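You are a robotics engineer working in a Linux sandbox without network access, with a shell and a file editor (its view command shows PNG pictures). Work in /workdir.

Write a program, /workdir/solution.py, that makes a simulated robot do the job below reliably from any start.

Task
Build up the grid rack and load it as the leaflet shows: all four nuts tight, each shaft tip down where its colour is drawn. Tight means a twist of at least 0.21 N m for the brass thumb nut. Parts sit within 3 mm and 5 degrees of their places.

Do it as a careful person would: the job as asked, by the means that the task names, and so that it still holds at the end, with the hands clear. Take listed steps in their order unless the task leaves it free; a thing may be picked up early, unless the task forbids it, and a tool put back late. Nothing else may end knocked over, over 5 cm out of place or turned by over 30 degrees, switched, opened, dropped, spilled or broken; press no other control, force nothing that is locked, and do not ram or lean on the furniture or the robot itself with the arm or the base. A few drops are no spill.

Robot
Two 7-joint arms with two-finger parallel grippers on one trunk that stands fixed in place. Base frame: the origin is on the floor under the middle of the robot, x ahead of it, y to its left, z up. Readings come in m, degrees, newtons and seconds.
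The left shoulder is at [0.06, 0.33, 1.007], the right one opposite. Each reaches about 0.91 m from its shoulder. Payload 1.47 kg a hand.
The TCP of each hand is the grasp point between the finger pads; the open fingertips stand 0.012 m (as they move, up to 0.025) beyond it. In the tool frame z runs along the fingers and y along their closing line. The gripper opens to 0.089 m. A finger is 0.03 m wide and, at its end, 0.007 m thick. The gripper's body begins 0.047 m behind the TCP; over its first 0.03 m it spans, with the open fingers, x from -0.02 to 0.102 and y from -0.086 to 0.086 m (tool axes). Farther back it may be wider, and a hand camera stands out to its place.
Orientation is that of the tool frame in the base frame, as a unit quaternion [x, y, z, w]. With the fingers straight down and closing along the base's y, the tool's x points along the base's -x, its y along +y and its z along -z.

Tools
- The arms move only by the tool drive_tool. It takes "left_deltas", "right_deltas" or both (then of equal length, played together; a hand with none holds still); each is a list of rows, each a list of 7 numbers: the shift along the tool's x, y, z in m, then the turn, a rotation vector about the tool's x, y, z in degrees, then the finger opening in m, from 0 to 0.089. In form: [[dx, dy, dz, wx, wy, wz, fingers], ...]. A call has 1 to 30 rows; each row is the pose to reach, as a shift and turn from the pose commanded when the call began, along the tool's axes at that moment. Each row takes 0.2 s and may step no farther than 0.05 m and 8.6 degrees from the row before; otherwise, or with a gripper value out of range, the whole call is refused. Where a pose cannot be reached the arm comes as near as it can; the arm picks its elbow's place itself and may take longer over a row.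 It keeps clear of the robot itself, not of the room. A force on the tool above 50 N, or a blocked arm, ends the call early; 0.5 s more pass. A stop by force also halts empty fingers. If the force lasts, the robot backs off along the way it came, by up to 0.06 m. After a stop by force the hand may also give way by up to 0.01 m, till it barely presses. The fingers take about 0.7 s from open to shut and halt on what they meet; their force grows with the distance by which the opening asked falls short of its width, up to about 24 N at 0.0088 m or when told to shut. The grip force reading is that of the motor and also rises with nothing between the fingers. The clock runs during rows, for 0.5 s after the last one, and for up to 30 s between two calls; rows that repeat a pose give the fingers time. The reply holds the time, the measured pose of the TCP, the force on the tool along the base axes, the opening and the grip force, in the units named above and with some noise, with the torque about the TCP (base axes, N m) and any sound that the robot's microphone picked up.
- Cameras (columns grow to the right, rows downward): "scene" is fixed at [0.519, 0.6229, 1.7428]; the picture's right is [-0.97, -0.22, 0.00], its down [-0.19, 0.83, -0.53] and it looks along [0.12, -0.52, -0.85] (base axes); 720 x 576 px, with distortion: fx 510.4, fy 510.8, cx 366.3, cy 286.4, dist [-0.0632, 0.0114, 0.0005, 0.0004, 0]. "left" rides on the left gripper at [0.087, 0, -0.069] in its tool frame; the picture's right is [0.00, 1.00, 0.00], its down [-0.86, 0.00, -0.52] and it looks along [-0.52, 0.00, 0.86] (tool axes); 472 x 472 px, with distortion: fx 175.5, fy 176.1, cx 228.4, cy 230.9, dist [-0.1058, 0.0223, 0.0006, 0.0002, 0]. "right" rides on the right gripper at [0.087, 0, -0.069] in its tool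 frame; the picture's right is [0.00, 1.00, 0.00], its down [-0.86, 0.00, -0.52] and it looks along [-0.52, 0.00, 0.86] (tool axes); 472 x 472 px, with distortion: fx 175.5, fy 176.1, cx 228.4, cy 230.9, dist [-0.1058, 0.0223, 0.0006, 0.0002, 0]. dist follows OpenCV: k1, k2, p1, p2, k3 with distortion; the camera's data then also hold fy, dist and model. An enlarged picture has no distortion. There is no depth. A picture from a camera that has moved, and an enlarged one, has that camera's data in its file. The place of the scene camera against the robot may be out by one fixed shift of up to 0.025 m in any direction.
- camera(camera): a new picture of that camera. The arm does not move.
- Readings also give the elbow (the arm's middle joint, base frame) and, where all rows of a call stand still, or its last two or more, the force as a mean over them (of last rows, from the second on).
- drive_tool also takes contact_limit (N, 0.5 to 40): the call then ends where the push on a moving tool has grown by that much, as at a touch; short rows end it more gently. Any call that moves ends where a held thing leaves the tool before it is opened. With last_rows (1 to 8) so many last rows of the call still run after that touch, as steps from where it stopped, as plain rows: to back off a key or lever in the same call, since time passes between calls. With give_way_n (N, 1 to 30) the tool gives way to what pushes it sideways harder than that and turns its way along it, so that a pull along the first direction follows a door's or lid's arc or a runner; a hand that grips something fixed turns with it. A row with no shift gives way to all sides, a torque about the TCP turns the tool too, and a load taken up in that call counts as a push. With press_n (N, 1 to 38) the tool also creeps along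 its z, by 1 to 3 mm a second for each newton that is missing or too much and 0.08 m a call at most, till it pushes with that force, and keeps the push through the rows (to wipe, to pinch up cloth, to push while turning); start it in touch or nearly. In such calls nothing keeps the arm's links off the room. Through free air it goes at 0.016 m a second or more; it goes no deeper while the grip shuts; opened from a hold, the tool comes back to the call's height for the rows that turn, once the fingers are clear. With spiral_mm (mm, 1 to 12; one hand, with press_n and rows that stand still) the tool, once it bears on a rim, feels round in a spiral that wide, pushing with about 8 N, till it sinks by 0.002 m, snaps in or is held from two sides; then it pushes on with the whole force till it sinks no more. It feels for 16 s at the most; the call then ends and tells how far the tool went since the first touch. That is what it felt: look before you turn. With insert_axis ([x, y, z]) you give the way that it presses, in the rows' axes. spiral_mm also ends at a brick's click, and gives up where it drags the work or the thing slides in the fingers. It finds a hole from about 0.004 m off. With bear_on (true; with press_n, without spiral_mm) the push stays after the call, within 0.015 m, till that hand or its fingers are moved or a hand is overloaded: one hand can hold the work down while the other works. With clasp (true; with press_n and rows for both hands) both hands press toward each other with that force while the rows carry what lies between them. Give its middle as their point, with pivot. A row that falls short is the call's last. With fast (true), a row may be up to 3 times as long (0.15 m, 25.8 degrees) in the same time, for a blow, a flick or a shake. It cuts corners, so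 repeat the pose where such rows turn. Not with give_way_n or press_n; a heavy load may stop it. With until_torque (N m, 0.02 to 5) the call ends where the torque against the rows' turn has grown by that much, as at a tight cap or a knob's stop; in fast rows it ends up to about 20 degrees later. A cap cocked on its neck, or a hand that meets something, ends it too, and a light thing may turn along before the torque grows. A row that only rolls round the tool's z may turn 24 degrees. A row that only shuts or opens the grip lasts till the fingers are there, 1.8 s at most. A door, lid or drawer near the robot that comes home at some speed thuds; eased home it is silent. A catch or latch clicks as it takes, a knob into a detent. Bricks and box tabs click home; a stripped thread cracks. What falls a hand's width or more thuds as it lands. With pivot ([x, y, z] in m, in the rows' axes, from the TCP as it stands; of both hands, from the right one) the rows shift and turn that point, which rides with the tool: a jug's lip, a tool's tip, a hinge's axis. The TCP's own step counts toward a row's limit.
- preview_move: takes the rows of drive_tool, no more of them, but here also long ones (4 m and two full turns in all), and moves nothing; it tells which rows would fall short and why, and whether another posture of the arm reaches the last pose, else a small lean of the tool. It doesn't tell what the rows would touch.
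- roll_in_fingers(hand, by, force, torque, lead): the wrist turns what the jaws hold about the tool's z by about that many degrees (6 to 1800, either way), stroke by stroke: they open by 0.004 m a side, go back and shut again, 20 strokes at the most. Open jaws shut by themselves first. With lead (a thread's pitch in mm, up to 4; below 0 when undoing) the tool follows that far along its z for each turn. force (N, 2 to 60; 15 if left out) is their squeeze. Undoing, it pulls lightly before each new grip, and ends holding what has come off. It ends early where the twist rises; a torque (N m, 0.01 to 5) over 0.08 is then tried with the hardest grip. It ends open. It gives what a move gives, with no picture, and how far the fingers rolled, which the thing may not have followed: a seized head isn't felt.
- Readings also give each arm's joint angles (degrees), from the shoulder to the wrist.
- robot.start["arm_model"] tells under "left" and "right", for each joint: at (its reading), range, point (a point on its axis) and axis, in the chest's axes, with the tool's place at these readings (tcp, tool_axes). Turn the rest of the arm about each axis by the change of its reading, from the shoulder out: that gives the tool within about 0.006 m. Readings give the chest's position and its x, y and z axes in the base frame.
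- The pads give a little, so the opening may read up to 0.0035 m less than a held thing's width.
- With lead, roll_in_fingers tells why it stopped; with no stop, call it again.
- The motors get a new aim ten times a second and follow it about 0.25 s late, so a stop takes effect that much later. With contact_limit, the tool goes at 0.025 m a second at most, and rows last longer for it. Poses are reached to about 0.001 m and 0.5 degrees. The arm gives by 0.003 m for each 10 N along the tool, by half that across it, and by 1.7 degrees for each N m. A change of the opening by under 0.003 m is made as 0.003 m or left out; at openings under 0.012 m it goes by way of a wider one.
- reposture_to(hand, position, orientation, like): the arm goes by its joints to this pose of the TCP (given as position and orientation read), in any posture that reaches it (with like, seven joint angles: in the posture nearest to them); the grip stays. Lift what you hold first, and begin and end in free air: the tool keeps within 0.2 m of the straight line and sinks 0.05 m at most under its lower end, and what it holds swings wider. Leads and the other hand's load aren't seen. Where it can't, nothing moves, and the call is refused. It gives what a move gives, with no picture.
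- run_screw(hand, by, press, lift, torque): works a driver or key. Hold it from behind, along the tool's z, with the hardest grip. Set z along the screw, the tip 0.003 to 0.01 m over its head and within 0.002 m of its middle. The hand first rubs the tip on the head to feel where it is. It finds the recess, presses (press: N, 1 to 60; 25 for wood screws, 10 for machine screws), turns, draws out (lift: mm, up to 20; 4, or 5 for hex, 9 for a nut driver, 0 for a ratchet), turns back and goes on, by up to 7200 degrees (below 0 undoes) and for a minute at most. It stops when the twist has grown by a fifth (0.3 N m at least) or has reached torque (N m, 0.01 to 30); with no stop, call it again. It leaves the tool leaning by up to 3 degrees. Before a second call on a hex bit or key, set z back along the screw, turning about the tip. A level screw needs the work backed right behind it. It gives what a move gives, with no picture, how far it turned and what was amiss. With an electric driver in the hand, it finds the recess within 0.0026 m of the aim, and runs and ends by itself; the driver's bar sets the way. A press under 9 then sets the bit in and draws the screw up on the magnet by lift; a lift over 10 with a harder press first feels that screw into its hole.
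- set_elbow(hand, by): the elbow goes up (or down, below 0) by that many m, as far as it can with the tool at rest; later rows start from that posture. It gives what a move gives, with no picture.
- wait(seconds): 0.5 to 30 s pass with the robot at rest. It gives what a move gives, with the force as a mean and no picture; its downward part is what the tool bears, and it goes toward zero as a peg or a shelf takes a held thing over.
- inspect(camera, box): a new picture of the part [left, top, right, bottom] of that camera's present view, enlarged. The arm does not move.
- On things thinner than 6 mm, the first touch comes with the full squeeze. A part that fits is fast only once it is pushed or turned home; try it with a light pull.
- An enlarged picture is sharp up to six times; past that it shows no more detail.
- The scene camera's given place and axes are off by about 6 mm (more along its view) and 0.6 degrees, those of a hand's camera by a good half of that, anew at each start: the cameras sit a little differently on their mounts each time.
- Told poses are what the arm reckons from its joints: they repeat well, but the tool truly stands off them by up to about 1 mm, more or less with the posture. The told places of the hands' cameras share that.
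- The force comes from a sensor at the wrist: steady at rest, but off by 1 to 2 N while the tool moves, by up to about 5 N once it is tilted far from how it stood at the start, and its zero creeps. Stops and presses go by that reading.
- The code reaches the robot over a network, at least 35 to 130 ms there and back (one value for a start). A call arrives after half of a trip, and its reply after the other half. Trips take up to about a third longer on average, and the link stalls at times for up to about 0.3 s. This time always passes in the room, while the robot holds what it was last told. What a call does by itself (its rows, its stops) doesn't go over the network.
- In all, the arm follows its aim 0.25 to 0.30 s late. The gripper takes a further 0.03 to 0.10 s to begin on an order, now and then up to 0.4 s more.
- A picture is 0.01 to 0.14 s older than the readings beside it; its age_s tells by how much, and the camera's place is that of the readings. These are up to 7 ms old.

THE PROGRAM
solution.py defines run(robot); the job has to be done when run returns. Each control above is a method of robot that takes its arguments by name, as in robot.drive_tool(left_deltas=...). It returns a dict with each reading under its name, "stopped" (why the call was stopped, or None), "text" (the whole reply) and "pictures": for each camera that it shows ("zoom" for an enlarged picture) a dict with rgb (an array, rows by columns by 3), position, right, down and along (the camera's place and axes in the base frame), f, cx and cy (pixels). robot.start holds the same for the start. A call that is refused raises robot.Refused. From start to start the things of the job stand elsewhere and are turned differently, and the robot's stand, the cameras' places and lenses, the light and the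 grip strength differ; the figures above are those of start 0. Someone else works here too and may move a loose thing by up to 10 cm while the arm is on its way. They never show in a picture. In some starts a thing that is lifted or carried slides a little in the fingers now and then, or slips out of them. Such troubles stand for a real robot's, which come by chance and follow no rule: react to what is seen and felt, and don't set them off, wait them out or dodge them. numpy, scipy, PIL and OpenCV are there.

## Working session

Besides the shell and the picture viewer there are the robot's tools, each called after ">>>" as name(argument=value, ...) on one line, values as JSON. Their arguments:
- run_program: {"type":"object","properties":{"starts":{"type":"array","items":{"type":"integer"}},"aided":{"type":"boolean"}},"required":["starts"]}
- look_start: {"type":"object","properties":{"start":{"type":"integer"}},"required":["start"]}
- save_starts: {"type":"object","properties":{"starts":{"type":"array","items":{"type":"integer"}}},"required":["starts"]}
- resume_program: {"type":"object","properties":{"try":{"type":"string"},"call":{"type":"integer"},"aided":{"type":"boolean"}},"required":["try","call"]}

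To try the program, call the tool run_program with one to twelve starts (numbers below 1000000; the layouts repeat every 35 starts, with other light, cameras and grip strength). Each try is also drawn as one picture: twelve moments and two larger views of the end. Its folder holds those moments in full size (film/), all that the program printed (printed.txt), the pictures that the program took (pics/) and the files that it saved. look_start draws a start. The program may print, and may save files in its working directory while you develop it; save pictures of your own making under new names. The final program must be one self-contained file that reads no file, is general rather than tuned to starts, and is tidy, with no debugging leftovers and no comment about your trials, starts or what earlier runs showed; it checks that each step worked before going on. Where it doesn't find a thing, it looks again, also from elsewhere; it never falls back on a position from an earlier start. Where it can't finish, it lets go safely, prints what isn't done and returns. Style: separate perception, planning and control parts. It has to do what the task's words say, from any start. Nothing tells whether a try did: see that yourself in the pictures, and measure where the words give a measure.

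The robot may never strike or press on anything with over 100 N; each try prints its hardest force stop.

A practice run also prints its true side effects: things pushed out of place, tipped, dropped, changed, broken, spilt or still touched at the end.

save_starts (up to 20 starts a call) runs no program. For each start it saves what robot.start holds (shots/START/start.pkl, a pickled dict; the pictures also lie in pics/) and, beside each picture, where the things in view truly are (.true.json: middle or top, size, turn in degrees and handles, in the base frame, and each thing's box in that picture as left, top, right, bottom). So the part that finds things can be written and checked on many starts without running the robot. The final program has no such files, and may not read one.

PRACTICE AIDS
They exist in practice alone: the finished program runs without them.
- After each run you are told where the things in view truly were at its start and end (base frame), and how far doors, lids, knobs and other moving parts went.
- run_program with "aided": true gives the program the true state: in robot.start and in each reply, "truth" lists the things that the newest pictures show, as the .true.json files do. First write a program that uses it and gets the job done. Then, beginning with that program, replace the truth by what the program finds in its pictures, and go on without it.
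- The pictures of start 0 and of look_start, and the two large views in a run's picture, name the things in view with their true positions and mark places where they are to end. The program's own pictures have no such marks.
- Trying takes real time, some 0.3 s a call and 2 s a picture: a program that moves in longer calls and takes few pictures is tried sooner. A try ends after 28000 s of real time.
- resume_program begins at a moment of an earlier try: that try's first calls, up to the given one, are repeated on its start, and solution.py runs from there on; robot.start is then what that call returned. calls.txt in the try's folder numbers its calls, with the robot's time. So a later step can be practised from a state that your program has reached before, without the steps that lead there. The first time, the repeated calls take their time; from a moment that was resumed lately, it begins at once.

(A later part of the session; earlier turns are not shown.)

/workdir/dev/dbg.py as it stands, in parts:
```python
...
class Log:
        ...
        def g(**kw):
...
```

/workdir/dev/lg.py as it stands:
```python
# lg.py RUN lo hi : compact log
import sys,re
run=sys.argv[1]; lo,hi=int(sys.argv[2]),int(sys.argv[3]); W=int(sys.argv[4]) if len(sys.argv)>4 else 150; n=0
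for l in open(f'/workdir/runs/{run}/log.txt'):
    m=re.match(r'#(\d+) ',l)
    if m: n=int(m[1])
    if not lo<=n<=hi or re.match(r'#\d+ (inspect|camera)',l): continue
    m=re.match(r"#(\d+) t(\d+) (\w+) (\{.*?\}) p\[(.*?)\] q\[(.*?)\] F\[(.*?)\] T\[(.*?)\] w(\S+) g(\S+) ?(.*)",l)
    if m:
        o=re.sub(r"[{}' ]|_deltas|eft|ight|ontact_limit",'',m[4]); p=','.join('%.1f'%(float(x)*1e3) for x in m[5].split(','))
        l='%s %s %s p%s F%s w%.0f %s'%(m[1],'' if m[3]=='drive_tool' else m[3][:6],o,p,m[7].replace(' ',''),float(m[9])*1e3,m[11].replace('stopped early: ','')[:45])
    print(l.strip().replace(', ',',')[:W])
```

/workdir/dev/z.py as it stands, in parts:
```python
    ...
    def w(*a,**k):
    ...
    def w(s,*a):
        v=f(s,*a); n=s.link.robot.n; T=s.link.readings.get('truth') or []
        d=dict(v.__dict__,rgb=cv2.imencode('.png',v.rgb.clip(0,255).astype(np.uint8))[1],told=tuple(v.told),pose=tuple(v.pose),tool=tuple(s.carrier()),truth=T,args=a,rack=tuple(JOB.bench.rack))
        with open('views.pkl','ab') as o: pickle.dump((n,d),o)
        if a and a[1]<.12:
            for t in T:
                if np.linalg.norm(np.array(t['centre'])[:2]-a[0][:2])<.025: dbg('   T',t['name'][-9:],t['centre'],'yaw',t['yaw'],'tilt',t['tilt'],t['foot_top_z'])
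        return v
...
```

```bash
cd /workdir; sed -n 361,445p runs/032_start145/log.txt | sed 's/drive_tool //; s/_deltas//; s/q\[[^]]*\] //; s/stopped in row/row/' | cut -c1-190; echo; python3 dev/lg.py 032_start152 272 279 200;  python3 dev/lg.py 032_start141 286 293 200
```

```text
== install [nut [0.074 0.119 0.124] method]
>> arrived  -> False 0.0s
>> arrived  -> False 0.0s
>> workable  -> [G(left P([560.6,127.3,770.0] z[0.664,-0.242,-0.707]) sp15.0 m11.0) [P([560.6,127.3,815.0] z[0.664,-0.242,-0.707]) P([560.6,127.3,770.0] z[0.664,-0.242,-0.707]) P([560.6,127.
== pick [nut[568.5, 124.4, 746.4] ax[0.0, 0.0, 1.0] G(left P([560.6, 127.3, 770.0] z[0.664, -0.242, -0.707]) sp15.0 m11.0)]
#249 t570 {'right': 20} p[0.3795, -0.4695, 1.1182] F[-0.4, 0.0, 0.0] T[0.02, -0.07, 0.0] w0.0373 g0.0 
#250 t572 {'left': 1} p[0.3805, 0.4708, 1.1166] F[0.0, -0.1, 0.0] T[0.01, 0.0, 0.01] w0.0368 g0.0 
#251 t573 {'left': 4} p[0.3805, 0.4708, 1.1166] F[-0.1, 0.0, -0.2] T[0.0, -0.02, 0.01] w0.0368 g0.1 
#252 t575 reposture_to {'hand': 'left'} p[0.561, 0.1267, 1.0787] F[0.5, 0.0, -0.1] T[-0.02, 0.04, 0.0] w0.0368 g0.0 
#253 t579 {'left': 11} p[0.5606, 0.1275, 0.8156] F[0.2, -0.1, 0.2] T[0.01, 0.04, 0.02] w0.0368 g0.1 
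#254 inspect {'camera': 'left', 'box': [195, 241, 261, 307]}
   T thumb nut [0.57, 0.123, 0.747] yaw -30.0 tilt 0 [0.74, 0.755]
>> refit [nut[568.5, 124.4, 746.4] ax[0.0, 0.0, 1.0]] -> nut[569.5,124.7,746.4] ax[0.0,0.0,1.0] 0.0s
#255 t580 {'left': 4} p[0.562, 0.128, 0.8148] F[0.4, 0.1, 0.1] T[-0.02, 0.05, 0.0] w0.0368 g0.1 
#256 t583 {'left': 9, 'contact_limit': 4.0} p[0.5609, 0.1271, 0.7697] F[0.0, -0.3, 0.1] T[0.02, 0.01, 0.05] w0.0368 g0.1 
#257 t584 {'left': 1} p[0.5609, 0.1272, 0.7698] F[0.0, 0.1, 0.3] T[0.01, 0.02, 0.02] w0.0276 g27.3 
#258 t585 {'left': 5} p[0.5613, 0.1272, 0.778] F[-0.1, -0.2, -0.3] T[0.02, 0.01, 0.02] w0.0276 g27.4 
== present [Hand partial]
#259 t592 {'left': 30} p[0.7617, 0.2168, 0.8982] F[0.1, -0.5, -0.7] T[0.02, 0.0, 0.06] w0.0276 g26.3 
#260 t595 {'left': 11} p[0.7559, 0.1589, 0.9528] F[0.1, 0.0, -0.8] T[-0.01, -0.01, 0.01] w0.0276 g26.9 
#261 inspect {'camera': 'left', 'box': [190, 237, 265, 312]}
   T thumb nut [0.764, 0.155, 0.93] yaw -24.0 tilt 0 [0.923, 0.938]
>> find_end_on  -> nut[764.5,157.2,928.8] ax[0.004,0.003,1.0] 0.1s
#262 inspect {'camera': 'left', 'box': [197, 210, 256, 269]}
   T ll spacer [0.794, 0.149, 0.834] yaw -104.0 tilt 0 [0.78, 0.887]
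>> locate [[793.5, 149.8, 904.9]] -> [794.8,150.6,904.9] 0.0s
#263 t597 {'left': 6} p[0.785, 0.1519, 0.9482] F[0.1, 0.2, -0.5] T[-0.04, 0.0, 0.0] w0.0276 g26.8 
#264 t599 {'left': 4} p[0.7849, 0.152, 0.9409] F[-0.1, -0.2, -0.5] T[0.0, -0.01, 0.04] w0.0276 g27.5 
#265 t600 {'left': 4} p[0.7847, 0.1519, 0.9412] F[0.0, 0.0, -0.6] T[-0.02, -0.01, 0.01] w0.0276 g27.3 
#266 t602 {'left': 7, 'contact_limit': 3.0} p[0.7854, 0.1523, 0.9274] F[1.3, 0.5, -1.8] T[0.01, 0.04, 0.01] w0.0276 g26.9 row 7 (left hand): CONTACT
#267 t604 {'left': 1} p[0.7851, 0.1512, 0.9279] F[0.0, -0.2, 0.0] T[0.0, -0.01, 0.03] w0.0368 g0.0 
#268 t606 {'left': 6} p[0.7844, 0.1511, 0.9634] F[0.4, -0.3, 0.0] T[0.02, 0.04, 0.03] w0.0368 g0.0 
#269 inspect {'camera': 'left', 'box': [198, 244, 257, 303]}
   T ll spacer [0.794, 0.149, 0.834] yaw -104.0 tilt 0 [0.78, 0.887]
   T thumb nut [0.794, 0.149, 0.905] yaw -25.0 tilt 0 [0.897, 0.912]
>> find_top [nut [793.5, 149.8, 908.9]] -> [793.9,150.7,913.0] 0.1s
>> arrived  -> True 0.1s
== tighten [[0.074 0.119 0.124]]
>> turning_axes  -> [-13.82 30 45] 0.1s
#270 t608 {'left': 8} p[0.7833, 0.1507, 0.9614] F[0.4, 0.0, -0.1] T[-0.02, 0.01, 0.0] w0.0368 g0.1 left hand out of reach, approached as far as the arm can: row 2 (row 2: the arm is stretche
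#271 t612 reposture_to {'hand': 'left'} p[0.7921, 0.1502, 1.0793] F[0.2, 0.0, -0.2] T[-0.03, 0.02, 0.01] w0.0368 g0.1 
#272 t614 {'left': 7} p[0.7922, 0.1497, 0.9546] F[0.1, 0.3, -0.1] T[-0.05, 0.01, -0.02] w0.0368 g0.1 
#273 inspect {'camera': 'left', 'box': [198, 239, 257, 298]}
   T ll spacer [0.794, 0.149, 0.834] yaw -104.0 tilt 0 [0.78, 0.887]
   T thumb nut [0.794, 0.149, 0.905] yaw -25.0 tilt 0 [0.897, 0.912]
>> locate [[793.5, 149.8, 904.9]] -> [793.3,150.8,904.9] 0.0s
#274 t616 {'left': 4} p[0.7918, 0.1511, 0.9547] F[0.0, -0.3, 0.1] T[0.02, 0.0, 0.04] w0.0368 g0.1 
#275 t618 {'left': 9, 'contact_limit': 4.0} p[0.792, 0.151, 0.92] F[0.2, -0.1, 0.1] T[0.0, 0.03, 0.01] w0.0368 g0.0 
#276 t620 {'left': 9} p[0.7924, 0.153, 0.9199] F[0.8, 0.7, 0.3] T[-0.09, 0.11, -0.07] w0.0368 g0.0 
#277 t624 {'left': 14} p[0.7926, 0.1493, 0.9204] F[1.7, -1.8, -0.2] T[-0.05, -0.08, 0.0] w0.0271 g26.9 
#278 t627 {'left': 12, 'until_torque': 0.25555} p[0.7932, 0.1518, 0.9199] F[3.3, -1.4, 0.6] T[-0.04, 0.04, 0.0] w0.0271 g26.6 
#279 t632 {'left': 14} p[0.7926, 0.1493, 0.9195] F[2.1, -2.3, -0.3] T[0.05, 0.01, 0.03] w0.0271 g27.2 
#280 t635 {'left': 12, 'until_torque': 0.25839999999999996} p[0.7931, 0.1518, 0.9189] F[3.6, -1.8, 0.3] T[-0.04, 0.0, 0.0] w0.0271 g26.7 
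#281 t639 {'left': 14} p[0.7925, 0.1495, 0.9192] F[2.2, -2.1, -0.4] T[-0.01, -0.07, 0.03] w0.0271 g26.5 
#282 t642 {'left': 12, 'until_torque': 0.25175} p[0.7932, 0.1517, 0.9188] F[3.3, -1.4, 0.1] T[-0.05, 0.03, 0.0] w0.0271 g26.8 
#283 t646 {'left': 14} p[0.7924, 0.1494, 0.9202] F[2.3, -1.7, -0.1] T[-0.01, -0.04, 0.03] w0.0271 g26.3 
#284 t649 {'left': 12, 'until_torque': 0.24985} p[0.7934, 0.1519, 0.9197] F[3.9, -1.3, 0.5] T[-0.02, 0.08, 0.01] w0.0271 g27.1 
#285 t654 {'left': 14} p[0.7926, 0.1494, 0.9199] F[2.1, -2.1, 0.1] T[-0.02, -0.06, 0.01] w0.0271 g27.0 
#286 t656 {'left': 12, 'until_torque': 0.2565} p[0.7935, 0.1516, 0.9195] F[3.1, -1.9, 0.2] T[-0.04, 0.03, 0.0] w0.0271 g26.6 
#287 t661 {'left': 14} p[0.7928, 0.1494, 0.9196] F[0.9, -1.6, -0.3] T[-0.02, 0.02, 0.02] w0.0271 g27.4 
#288 t664 {'left': 12, 'until_torque': 0.2603} p[0.7934, 0.1516, 0.9191] F[3.2, -1.8, 0.3] T[-0.04, 0.04, -0.01] w0.0271 g27.0 
#289 t668 {'left': 14} p[0.7928, 0.1496, 0.9192] F[2.3, -2.0, -0.4] T[-0.03, -0.04, 0.02] w0.0271 g27.4 
#290 t671 {'left': 12, 'until_torque': 0.2603} p[0.7933, 0.1515, 0.919] F[3.4, -2.4, 0.1] T[-0.03, 0.04, 0.01] w0.0271 g27.1 
#291 t675 {'left': 14} p[0.7924, 0.1494, 0.9194] F[1.3, -2.7, -0.2] T[-0.01, -0.01, 0.05] w0.0271 g26.7 
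#292 t678 {'left': 12, 'until_torque': 0.25365} p[0.7932, 0.1518, 0.9189] F[0.6, -0.8, 0.5] T[-0.07, 0.07, 0.03] w0.0271 g27.1 
#293 t682 {'left': 14} p[0.7925, 0.1493, 0.9196] F[-0.7, -2.3, -0.2] T[-0.04, -0.01, 0.02] w0.0271 g26.6 
#294 t685 {'left': 12, 'until_torque': 0.2527} p[0.7932, 0.1518, 0.9191] F[0.2, -1.4, 0.9] T[-0.06, 0.06, -0.01] w0.0271 g26.9 
#295 t690 {'left': 14} p[0.7925, 0.1492, 0.9192] F[1.0, -2.7, -0.3] T[0.02, -0.05, 0.0] w0.0271 g26.5 
#296 t693 {'left': 12, 'until_torque': 0.25175} p[0.7932, 0.1518, 0.9187] F[3.1, -2.5, 0.2] T[-0.03, 0.06, 0.04] w0.0271 g26.7 
#297 t697 {'left': 14} p[0.7927, 0.1495, 0.9193] F[1.5, -2.4, 0.1] T[0.0, -0.01, 0.04] w0.0271 g27.1 
#298 t700 {'left': 12, 'until_torque': 0.25745} p[0.7932, 0.1515, 0.9188] F[4.0, -2.5, 0.0] T[-0.04, 0.06, 0.05] w0.0271 g26.7 
#299 t705 {'left': 14} p[0.7925, 0.1493, 0.9194] F[1.5, -2.5, 0.5] T[-0.03, -0.02, 0.05] w0.0271 g27.0 
#300 t708 {'left': 12, 'until_torque': 0.2565} p[0.7933, 0.1518, 0.9189] F[4.1, -2.1, 0.3] T[-0.06, 0.07, 0.04] w0.0271 g26.8 
#301 t712 {'left': 14} p[0.7932, 0.1498, 0.9193] F[1.3, -2.0, 0.6] T[0.0, -0.08, 0.03] w0.0271 g27.4 
#302 t715 {'left': 12, 'until_torque': 0.2603} p[0.7936, 0.151, 0.9188] F[3.0, -2.3, 1.1] T[0.01, 0.02, 0.05] w0.0271 g26.6 
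#303 t720 {'left': 14} p[0.7935, 0.1498, 0.9191] F[1.3, -1.7, 0.6] T[0.02, -0.03, 0.05] w0.0271 g27.0 
#304 t723 {'left': 12, 'until_torque': 0.2565} p[0.7936, 0.1509, 0.9188] F[3.3, -2.7, 0.1] T[0.02, 0.0, 0.06] w0.0271 g26.4 
#305 t728 {'left': 14} p[0.7931, 0.1498, 0.9193] F[1.6, -2.4, 0.5] T[0.01, -0.06, 0.03] w0.0271 g27.0 
#306 t731 {'left': 12, 'until_torque': 0.2565} p[0.7937, 0.1512, 0.9188] F[3.1, -2.8, 0.4] T[0.05, 0.02, 0.06] w0.0271 g27.1 
#307 t733 {'left': 7} p[0.7928, 0.1519, 0.9186] F[0.2, 0.0, -0.5] T[-0.03, -0.02, 0.01] w0.0373 g0.1 
#308 t735 {'left': 5} p[0.7927, 0.151, 0.9531] F[0.3, -0.2, -0.5] T[-0.01, 0.0, 0.02] w0.0373 g0.0 
#309 inspect {'camera': 'left', 'box': [200, 238, 259, 297]}
   T ll spacer [0.794, 0.149, 0.834] yaw -104.0 tilt 0 [0.78, 0.887]
   T thumb nut [0.794, 0.149, 0.9] yaw 64.0 tilt 0 [0.893, 0.908]
>> find_top [nut [793.5, 149.8, 902.9]] -> [794.0,150.5,906.4] 0.1s

272  r:7 p793.4,-39.0,921.8 F0.7,1.7,0.6 w28
273  r:9,until_torque:0.26695 p793.8,-38.7,921.3 F1.1,-0.5,0.7 w28
274  r:11 p793.6,-39.0,921.8 F-2.5,-0.4,0.7 w28
275  r:9,until_torque:0.26315 p793.9,-38.7,921.5 F0.6,-1.0,0.8 w28
276  r:6 p793.1,-39.3,922.0 F-0.5,-0.2,0.6 w36
277  r:5 p793.2,-38.8,956.7 F-0.4,-0.1,1.0 w36
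T ll spacer [0.794,-0.039,0.834] yaw -117.0 tilt 0 [0.78,0.887]
T thumb nut [0.794,-0.039,0.897] yaw -130.0 tilt 0 [0.89,0.905]
>> find_top [nut [793.2,-39.3,903.7]] -> [794.3,-38.5,908.0] 0.1s
!! tighten the nut is not tight on the grid plate
279  r:9 p792.6,-40.0,1015.7 F-0.4,-0.1,1.0 w36
== tighten [[0.074 -0.119 0.124]]
>> turning_axes  -> [21.63 30 35] 0.1s
286  r:3 p839.7,-144.0,922.6 F-0.1,1.5,1.1 w28
287  r:9,until_torque:0.22135 p839.8,-143.9,922.2 F0.6,1.9,1.0 w28 stopped in row 2 (right hand): the torque gre
288  r:3 p839.3,-144.1,922.9 F0.3,0.3,1.4 w28
289  r:9,until_torque:0.22039999999999998 p837.9,-137.5,921.2 F1.1,0.7,-0.4 w28
290  r:6 p837.9,-140.3,923.0 F0.4,0.6,-0.9 w37
291  r:5 p837.6,-140.8,956.5 F-0.1,-0.1,-0.5 w37
T ll spacer [0.844,-0.139,0.834] yaw -117.0 tilt 0 [0.78,0.887]
T thumb nut [0.844,-0.139,0.897] yaw -69.0 tilt 0 [0.89,0.905]
>> find_top [nut [844.5,-139.0,903.8]] -> [845.0,-139.1,908.4] 0.1s
!! tighten the nut is not tight on the grid plate
293  r:9 p838.6,-139.8,1017.5 F-0.2,0.2,-0.1 w37
== tighten [[0.074 -0.119 0.124]]
>> turning_axes  -> [13.69 40 35] 0.1s
```

```bash
cd /workdir; cat > dev/tq.py <<'EOF'
import re,glob,sys,numpy as np
for f in sorted(sum([glob.glob(f'/workdir/runs/{p}*/log.txt') for p in sys.argv[1:]],[])):
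    L=open(f).read().split('\n'); ks=[i for i,l in enumerate(L) if l.startswith('== tighten')]
    for i in ks:
        S=[];pre=[];z='?';top='?';g=0
        for l in L[i+1:]:
            if l.startswith(('==','!!')): break
            m=re.search(r"T\[(.*?)\] w(\S+) g(\S+)",l)
            if m and l[0]=='#':
                tz=eval(m[1])[2]
                if 'until_torque' in l:
                    r=re.search(r'stopped in row (\d+)',l); S.append(('%d'%round(tz*100))+('s%s'%r[1] if r else '')); g=m[3]
                elif not S: pre.append(round(tz*100))
            if S and 'thumb nut' in l: z=re.search(r'\[(.*?)\]',l)[1].split(',')[2]
            if S and 'find_top' in l: m=re.search(r'\[nut \[.*, (\S+)\]\] -> \[.*,(\S+)\]',l); top='%.1f'%(float(m[2])-float(m[1])) if m else 'None'
        print(f.split('/')[3][1:].replace('_start','s'),'g'+str(g),'idle',pre[-5:-1],'n%d'%len(S),' '.join(S[-8:]),'| z',z,'dz',top)
EOF
python3 dev/tq.py 032 027_start1 027_start3 027_start4 | cut -c1-130
```

```text
27s1 g28.1 idle [2, -2, -2] n33 1 -4 1 -3 -1 10 -16s4 8s2 | z  0.897 dz 0.9
27s1 g27.4 idle [9, 11, 9, 6] n34 6 6 1 6 11 33 28 31 | z  0.897 dz -0.5
27s1 g27.6 idle [-4, -4, -4, -5] n19 -2 -3 -3 -2 -1 -23s12 -12s3 -25s2 | z  0.897 dz -0.9
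27s1 g27.6 idle [-1, -2, -1, -1] n19 1 1 -1 1 0 -17s15 -22s2 -20s2 | z  0.897 dz 1.7
27s12 g27.8 idle [6, 6, 6, 7] n37 7 12 -7s4 27 -1s9 -1s2 -2s4 37 | z  0.897 dz 3.7
27s12 g27.5 idle [1, 1, 0, -2] n24 -3 -2 0 -5 1 -12s12 0s4 -7s3 | z  0.897 dz 3.4
27s12 g28.3 idle [-1, -1, 0, 0] n19 3 3 3 3 4 -13s15 -9s3 -12s4 | z  0.897 dz -1.7
27s12 g28.2 idle [0, 1, 1, 1] n19 5 4 3 4 3 -16s16 -8s2 -10s5 | z  0.897 dz 2.1
27s15 g23.4 idle [19, 18, 13] n34 18 17 19 19 18 11s6 7s6 4s5 | z  0.897 dz 0.5
27s15 g24.0 idle [2, 2, 2, -1] n32 9 13 -1s9 14 1 -9s4 -5s2 -7s4 | z  0.897 dz 3.1
27s15 g24.1 idle [0, 0, 0, 0] n19 4 4 4 4 4 -12s15 -10s4 -11s4 | z  0.897 dz -1.0
27s15 g23.8 idle [2, 2, 3, 3] n19 6 6 8 6 5 -8s14 -7s3 -6s3 | z  0.897 dz 2.3
27s19 g27.6 idle [3, 4, 7] n36 8 8 -7s9 -12s8 18 -11s4 -15s6 -9s3 | z  0.897 dz 2.3
27s19 g28.0 idle [-2, -2, -1, 0] n24 3 3 3 3 1 -13s10 -10s2 -9s2 | z  0.897 dz 2.5
27s19 g27.8 idle [-1, -1, -1, 0] n19 3 3 3 3 2 -21s13 -20s3 -13s6 | z  0.897 dz -1.6
27s19 g27.4 idle [1, 0, 1, 1] n19 3 4 4 4 4 -11s14 -15s2 -13s2 | z  0.897 dz 1.6
27s3 g27.9 idle [-6, -6, -5, -3] n36 -6 -11 1 -3 -2 -7s3 -20s3 -11s3 | z  0.897 dz 2.8
27s3 g27.5 idle [-1, -1, 0, 4] n27 5 4 4 4 13 -18s5 -19s5 -13s5 | z  0.897 dz 1.1
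27s3 g28.1 idle [-3, -3, -3, -3] n19 2 1 2 2 2 -15s12 -10s4 -13s4 | z  0.897 dz -1.1
27s3 g27.8 idle [-3, -3, -3, -3] n19 0 -1 0 0 -1 -16s16 -14s3 -15s3 | z  0.897 dz 1.6
27s4 g27.8 idle [-2, -4, -2, 1] n33 0 0 4 -2 2 22 20 -5s2 | z  0.897 dz 0.4
27s4 g27.5 idle [-3, -4, -3, -4] n30 -11s3 -8s13 7 -8s2 -24s7 -15s8 -8s3 9 | z  0.897 dz 3.8
27s4 g28.0 idle [3, 2, 1, 1] n22 1 3 -12s14 -15s3 -8s12 -5s6 -6s6 -8s6 | z  0.897 dz -1.4
27s4 g27.2 idle [-4, -4, -4, -4] n19 -2 0 -2 -1 -1 -13s17 0s3 -11s3 | z  0.897 dz 3.3
32s141 g22.8 idle [5, 5, 6, 4] n51 7 -2s4 -5s9 -6s7 15 1s2 -3s2 13 | z  0.897 dz 4.6
32s141 g22.7 idle [-2, -1, -1, 0] n3 18 -4s3 17 | z  0.897 dz 4.4
32s141 g22.7 idle [-1, -4, -4, 2] n3 -7s3 -10s3 -9s3 | z  0.897 dz 4.7
32s141 g22.9 idle [-1, -1, -3, -2] n3 4s3 13 20 | z  0.897 dz 3.9
32s141 g22.5 idle [-2, -2, -2, 0] n36 1 -4 11 -5s9 3 2s7 -7s6 -2s7 | z  0.897 dz -0.8
32s141 g22.8 idle [-1, 0, 0, 1] n19 2 2 2 -1 2 -15s13 -6s3 -12s2 | z  0.897 dz -0.5
32s141 g22.9 idle [2, 2, 5, 2] n19 4 5 6 5 4 -11s14 -12s3 -9s3 | z  0.897 dz 0.0
32s144 g23.8 idle [-3, 0, -4, -2] n35 -1 2 2 9 4 -3s6 -8s6 -20s5 | z  0.897 dz 1.2
32s144 g23.8 idle [2, 1, 2] n24 6 2 5 4 7 -11s13 17 -3s3 | z  0.897 dz 3.7
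32s144 g23.8 idle [0, 0, 0, -1] n19 3 5 6 4 4 -12s14 -6s3 -9s3 | z  0.897 dz -0.6
32s144 g23.8 idle [0, 0, 0, 0] n19 3 5 4 4 4 3s14 -7s3 -10s3 | z  0.897 dz -0.1
32s145 g27.0 idle [3, 1, 3, 5] n27 4 7 7 7 7 -20s5 -13s4 -10s3 | z  0.897 dz 3.4
32s145 g27.1 idle [-2, 4, 1, -7] n15 3 -1 4 5 4 5 6 6 | z  0.9 dz 3.5
32s145 g26.7 idle [-1, -1, -1, -1] n19 1 2 1 3 3 -19s14 -10s3 -12s3 | z  0.897 dz -1.6
32s145 g26.5 idle [1, 0, 0, 0] n19 5 4 5 5 5 -13s13 -17s2 -15s3 | z  0.897 dz 0.0
32s148 g27.9 idle [-2, -3, 0, -2] n29 -1 3 6 -15s6 -4s12 -18s5 -12s5 -14s5 | z  0.897 dz 2.0
32s148 g27.8 idle [4, 4, 4, -2] n27 6 5 5 5 7 -8s7 6s4 4s3 | z  0.897 dz 1.5
32s148 g28.1 idle [1, 1, 1, 1] n19 5 4 4 5 4 -17s17 -10s2 -10s2 | z  0.897 dz -0.2
32s148 g27.7 idle [3, 2, 3, 3] n19 7 6 5 7 6 -7s15 -3s3 -10s3 | z  0.897 dz 0.0
32s149 g27.9 idle [10, 10, 12, -9] n40 -8 -6 -12 3 -4 5s5 3s5 12 | z  0.897 dz 2.0
32s149 g28.1 idle [4, 5, 3, -1] n39 7 10 0s3 -3s3 9 -9s3 -12s6 16 | z  0.897 dz 1.4
32s149 g28.2 idle [2, 1, 1, -3] n23 -4s13 0 0 -6 8 -5s3 -9s3 -6s2 | z  0.897 dz -1.6
32s149 g27.9 idle [1, 2, 1, 2] n19 5 4 1 4 4 -5s13 -3s3 -5s2 | z  0.897 dz 0.0
32s152 g27.9 idle [-1, -3, -2, -2] n34 -2 -4 -2 -2 6 -12s7 13 16 | z  0.897 dz 4.3
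32s152 g27.7 idle [1, 1, 0, -1] n3 24 24 19 | z  0.897 dz 1.0
32s152 g27.6 idle [5, 5, 9, -1] n27 -3 1 1 -1 5 17 -3s3 12s3 | z  0.897 dz 0.6
32s152 g27.7 idle [6, 2, 2, 2] n19 6 6 6 6 6 -10s15 -6s6 23 | z  0.897 dz -1.1
32s152 g28.0 idle [0, 0, 0, 0] n19 4 2 1 3 3 -9s16 -14s3 -10s3 | z  0.897 dz 0.0
32s155 g22.2 idle [4, 5, 4, 2] n33 6 4 12 5 6 15 14s7 8s2 | z  0.897 dz -0.2
32s155 g21.6 idle [0, 0, 1, -3] n24 -2 -2 -1 -2 -1 -5s13 -15s5 -7s6 | z  0.897 dz 2.7
32s155 g22.4 idle [4, 3, 3, 3] n19 8 7 7 6 7 -12s16 -2s2 -6s2 | z  0.897 dz 1.2
32s155 g21.7 idle [3, 4, 4, 3] n19 7 6 5 7 7 -10s16 -10s3 6s3 | z  0.897 dz 0.0
32s159 g27.9 idle [-1, -4, -2, -2] n34 3 -2 0 0 3 17 -9s3 -9s3 | z  0.897 dz -0.9
32s159 g27.6 idle [2, 1, 2, 4] n24 6 7 7 6 5 -11s10 -11s5 1s2 | z  0.897 dz 3.1
32s159 g27.7 idle [2, 1, 2, 1] n19 6 6 7 8 5 -15s13 -10s3 -13s3 | z  0.897 dz -1.4
32s159 g28.1 idle [-1, -1, 1, 0] n19 1 3 2 2 1 -20s14 -11s3 -13s3 | z  0.897 dz 0.0
```

```bash
cd /workdir; wc -l src/*.py; sed -n 1,200p src/a_head.py
```

```text
   215 src/a_head.py
   658 src/b_see.py
   912 src/c_plan.py
   251 src/d_control.py
   742 src/e_job.py
  2778 total
"""Builds the grid rack and loads it as the leaflet shows.

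The file has four parts: perception (pictures to places), planning (places to
tool poses and arm postures), control (poses to robot calls) and the job.
Lengths are in metres, angles in degrees, forces in newtons.
"""
import contextlib
import copy
import functools
import itertools
from collections import namedtuple
from dataclasses import dataclass

import cv2
import numpy as np
from scipy.ndimage import maximum_filter1d
from scipy.optimize import least_squares
from scipy.sparse import csr_matrix
from scipy.sparse.csgraph import dijkstra
from scipy.spatial import cKDTree
from scipy.spatial.transform import Rotation

# ---------------------------------------------------------------------------
# Sizes of the parts. The rack's frame has its origin in the middle of the
# lower plate's top face, x toward the back row and y to the left.
# ---------------------------------------------------------------------------
PLATE_HALF = (0.090, 0.135)
PLATE_THICKNESS = 0.003
PLATE_STAND_HEIGHT = 0.022
CELLS = [(i * 0.0413, j * 0.0792) for i in (1, -1) for j in (-1, 0, 1)]
CORNERS = [(i * 0.074, j * 0.119) for i in (1, -1) for j in (-1, 1)]
SQUARE_HALF = 0.0143
CELL_RADIUS = 0.0223
CORNER_HOLE_RADIUS = 0.0052
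NEST_HALF = (0.100, 0.165)
NEST_DEPTH = 0.037
FLANGE_HEIGHT = 0.006
TABLE_DEPTH = 0.040
TABLE_FRONT = -0.22
STUD_RADIUS = 0.004
STUD_TOP_RADIUS = 0.0032
STUD_HEIGHT = 0.126
SPACER_RADIUS = 0.0113
SPACER_MOUTH_RADIUS = 0.0055
SPACER_BORE_RADIUS = 0.0045
SPACER_LENGTH = 0.106
SPACER_STAND_HEIGHT = 0.006
DECK_HEIGHT = SPACER_LENGTH + PLATE_THICKNESS
NUT_RADIUS = 0.014
NUT_BORE_RADIUS = 0.0049
NUT_DISC = 0.0095
NUT_BOSS_RADIUS = 0.0075
NUT_HEIGHT = 0.015
SHAFT_LENGTH = 0.180
HEAD_RADIUS = 0.022
HEAD_LENGTH = 0.049
BODY_RADIUS = 0.016
# A part's frame has its origin in the middle of its top face and z pointing out of it.
# A round stretch is given by two depths under that face and a radius.
SHAFT_CAP = (0.0, 0.0073, 0.0222)
SHAFT_WAIST = (0.010, 0.025, 0.0196)
SHAFT_BAND = (0.028, 0.039, 0.0222)
SHAFT_BODY = (0.060, 0.095, 0.0158)
SHAFT_NECK = (0.108, 0.129, 0.009)
SHAFT_TIP = (0.154, 0.180, 0.007)
# The leaflet's board leans back; its view from above is drawn to scale.
LEAFLET_SLANT = 60.0
LEAFLET_HALF = (0.152, 0.212)
LEAFLET_MIDDLE_FROM_MAP = (0.087, 0.151)
MAP_HEIGHT = 0.060
MAP_SCALE = 0.277

# The hand, in the tool frame.
FINGER_HALF_WIDTH = 0.015
FINGER_THICKNESS = 0.007
FULL_OPENING = 0.089
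CAMERA_IN_TOOL = np.array([0.087, 0.0, -0.069])

SIDES = ("left", "right")
UP = np.array([0.0, 0.0, 1.0])

Pose = namedtuple("Pose", "p R")
Kind = namedtuple("Kind", "name colour length stretches")

PLATE = Kind("grid plate", "steel", PLATE_THICKNESS, ())
SPACER = Kind("spacer", "steel", SPACER_LENGTH, ((0.0, SPACER_LENGTH, SPACER_RADIUS),))
NUT = Kind("nut", "brass", NUT_HEIGHT, ((0.0, NUT_DISC, NUT_RADIUS), (NUT_DISC, NUT_HEIGHT, NUT_BOSS_RADIUS)))
SHAFTS = {colour: Kind(f"{colour} shaft", colour, SHAFT_LENGTH,
                       ((0.0, 0.060, HEAD_RADIUS), SHAFT_BODY, (0.095, 0.154, 0.013), SHAFT_TIP))
          for colour in ("red", "blue")}


@dataclass(eq=False)
class Part:
    kind: Kind
    pose: Pose

    @property
    def middle(self):
        return at(self.pose, 0, 0, -self.kind.length / 2)

    @property
    def lean(self):
        return np.degrees(np.arccos(np.clip(self.pose.R[2, 2], -1, 1)))

    def reversed(self):
        """The same part with its other end taken for the top."""
        return Part(self.kind, pointing(at(self.pose, 0, 0, -self.kind.length), -self.pose.R[:, 2]))


class Failure(Exception):
    """A step could not be done."""


def opposite(side):
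    return SIDES[1 - SIDES.index(side)]


def unit(vector):
    vector = np.asarray(vector, float)
    return vector / np.linalg.norm(vector)


def rotation(axis, degrees):
    return Rotation.from_rotvec(unit(axis) * np.radians(degrees)).as_matrix()


def heading(vector):
    return np.degrees(np.arctan2(vector[1], vector[0]))


def level(yaw):
    """The level unit vector with this heading."""
    return np.array([np.cos(np.radians(yaw)), np.sin(np.radians(yaw)), 0.0])


def wrapped(degrees, period=360.0):
    return (degrees + period / 2) % period - period / 2


def angle_between(first, second):
    return np.degrees(Rotation.from_matrix(first.T @ second).magnitude())


def upright(position, yaw):
    return Pose(np.asarray(position, float), rotation(UP, yaw))


def pointing(position, axis):
    """The frame with this z axis and a level y axis."""
    lean = np.degrees(np.arctan2(np.hypot(axis[0], axis[1]), axis[2]))
    return Pose(np.asarray(position, float), rotation(UP, heading(axis)) @ rotation([0, 1, 0], lean))


def at(frame, x, y, z=0.0):
    """A point of a frame, in base coordinates."""
    return frame.p + frame.R @ np.array([x, y, z])


def shifted(pose, shift):
    return Pose(pose.p + shift, pose.R)


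def turned(pose, centre, axis, degrees):
    turn = rotation(axis, degrees)
    return Pose(centre + turn @ (pose.p - centre), turn @ pose.R)


def nudged(pose, change):
    """A pose after a shift and a rotation vector (radians) in its own axes."""
    return Pose(pose.p + pose.R @ change[:3], pose.R @ cv2.Rodrigues(np.array(change[3:6], float))[0])


def compose(first, second):
    return Pose(first.p + second.p @ first.R.T, first.R @ second.R)


def inverse(pose):
    return Pose(-pose.R.T @ pose.p, pose.R.T)


def stacked(poses):
    """Many poses as one, for the functions that work on many at once."""
    return Pose(np.array([pose.p for pose in poses]), np.array([pose.R for pose in poses]))


def among(many, index):
    return Pose(many.p[index], many.R[index])


def blend(start, end, share):
    turn = Rotation.from_matrix(start.R.T @ end.R).as_rotvec()
    return Pose(start.p + (end.p - start.p) * share, start.R @ Rotation.from_rotvec(turn * share).as_matrix())


def between(start, end, step, angle):
    """Poses that lead from start to end in even steps, without the start."""
    count = max(1, np.linalg.norm(end.p - start.p) / step, angle_between(start.R, end.R) / angle)
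    return [blend(start, end, share) for share in np.linspace(0, 1, int(np.ceil(count)) + 1)[1:]]
```

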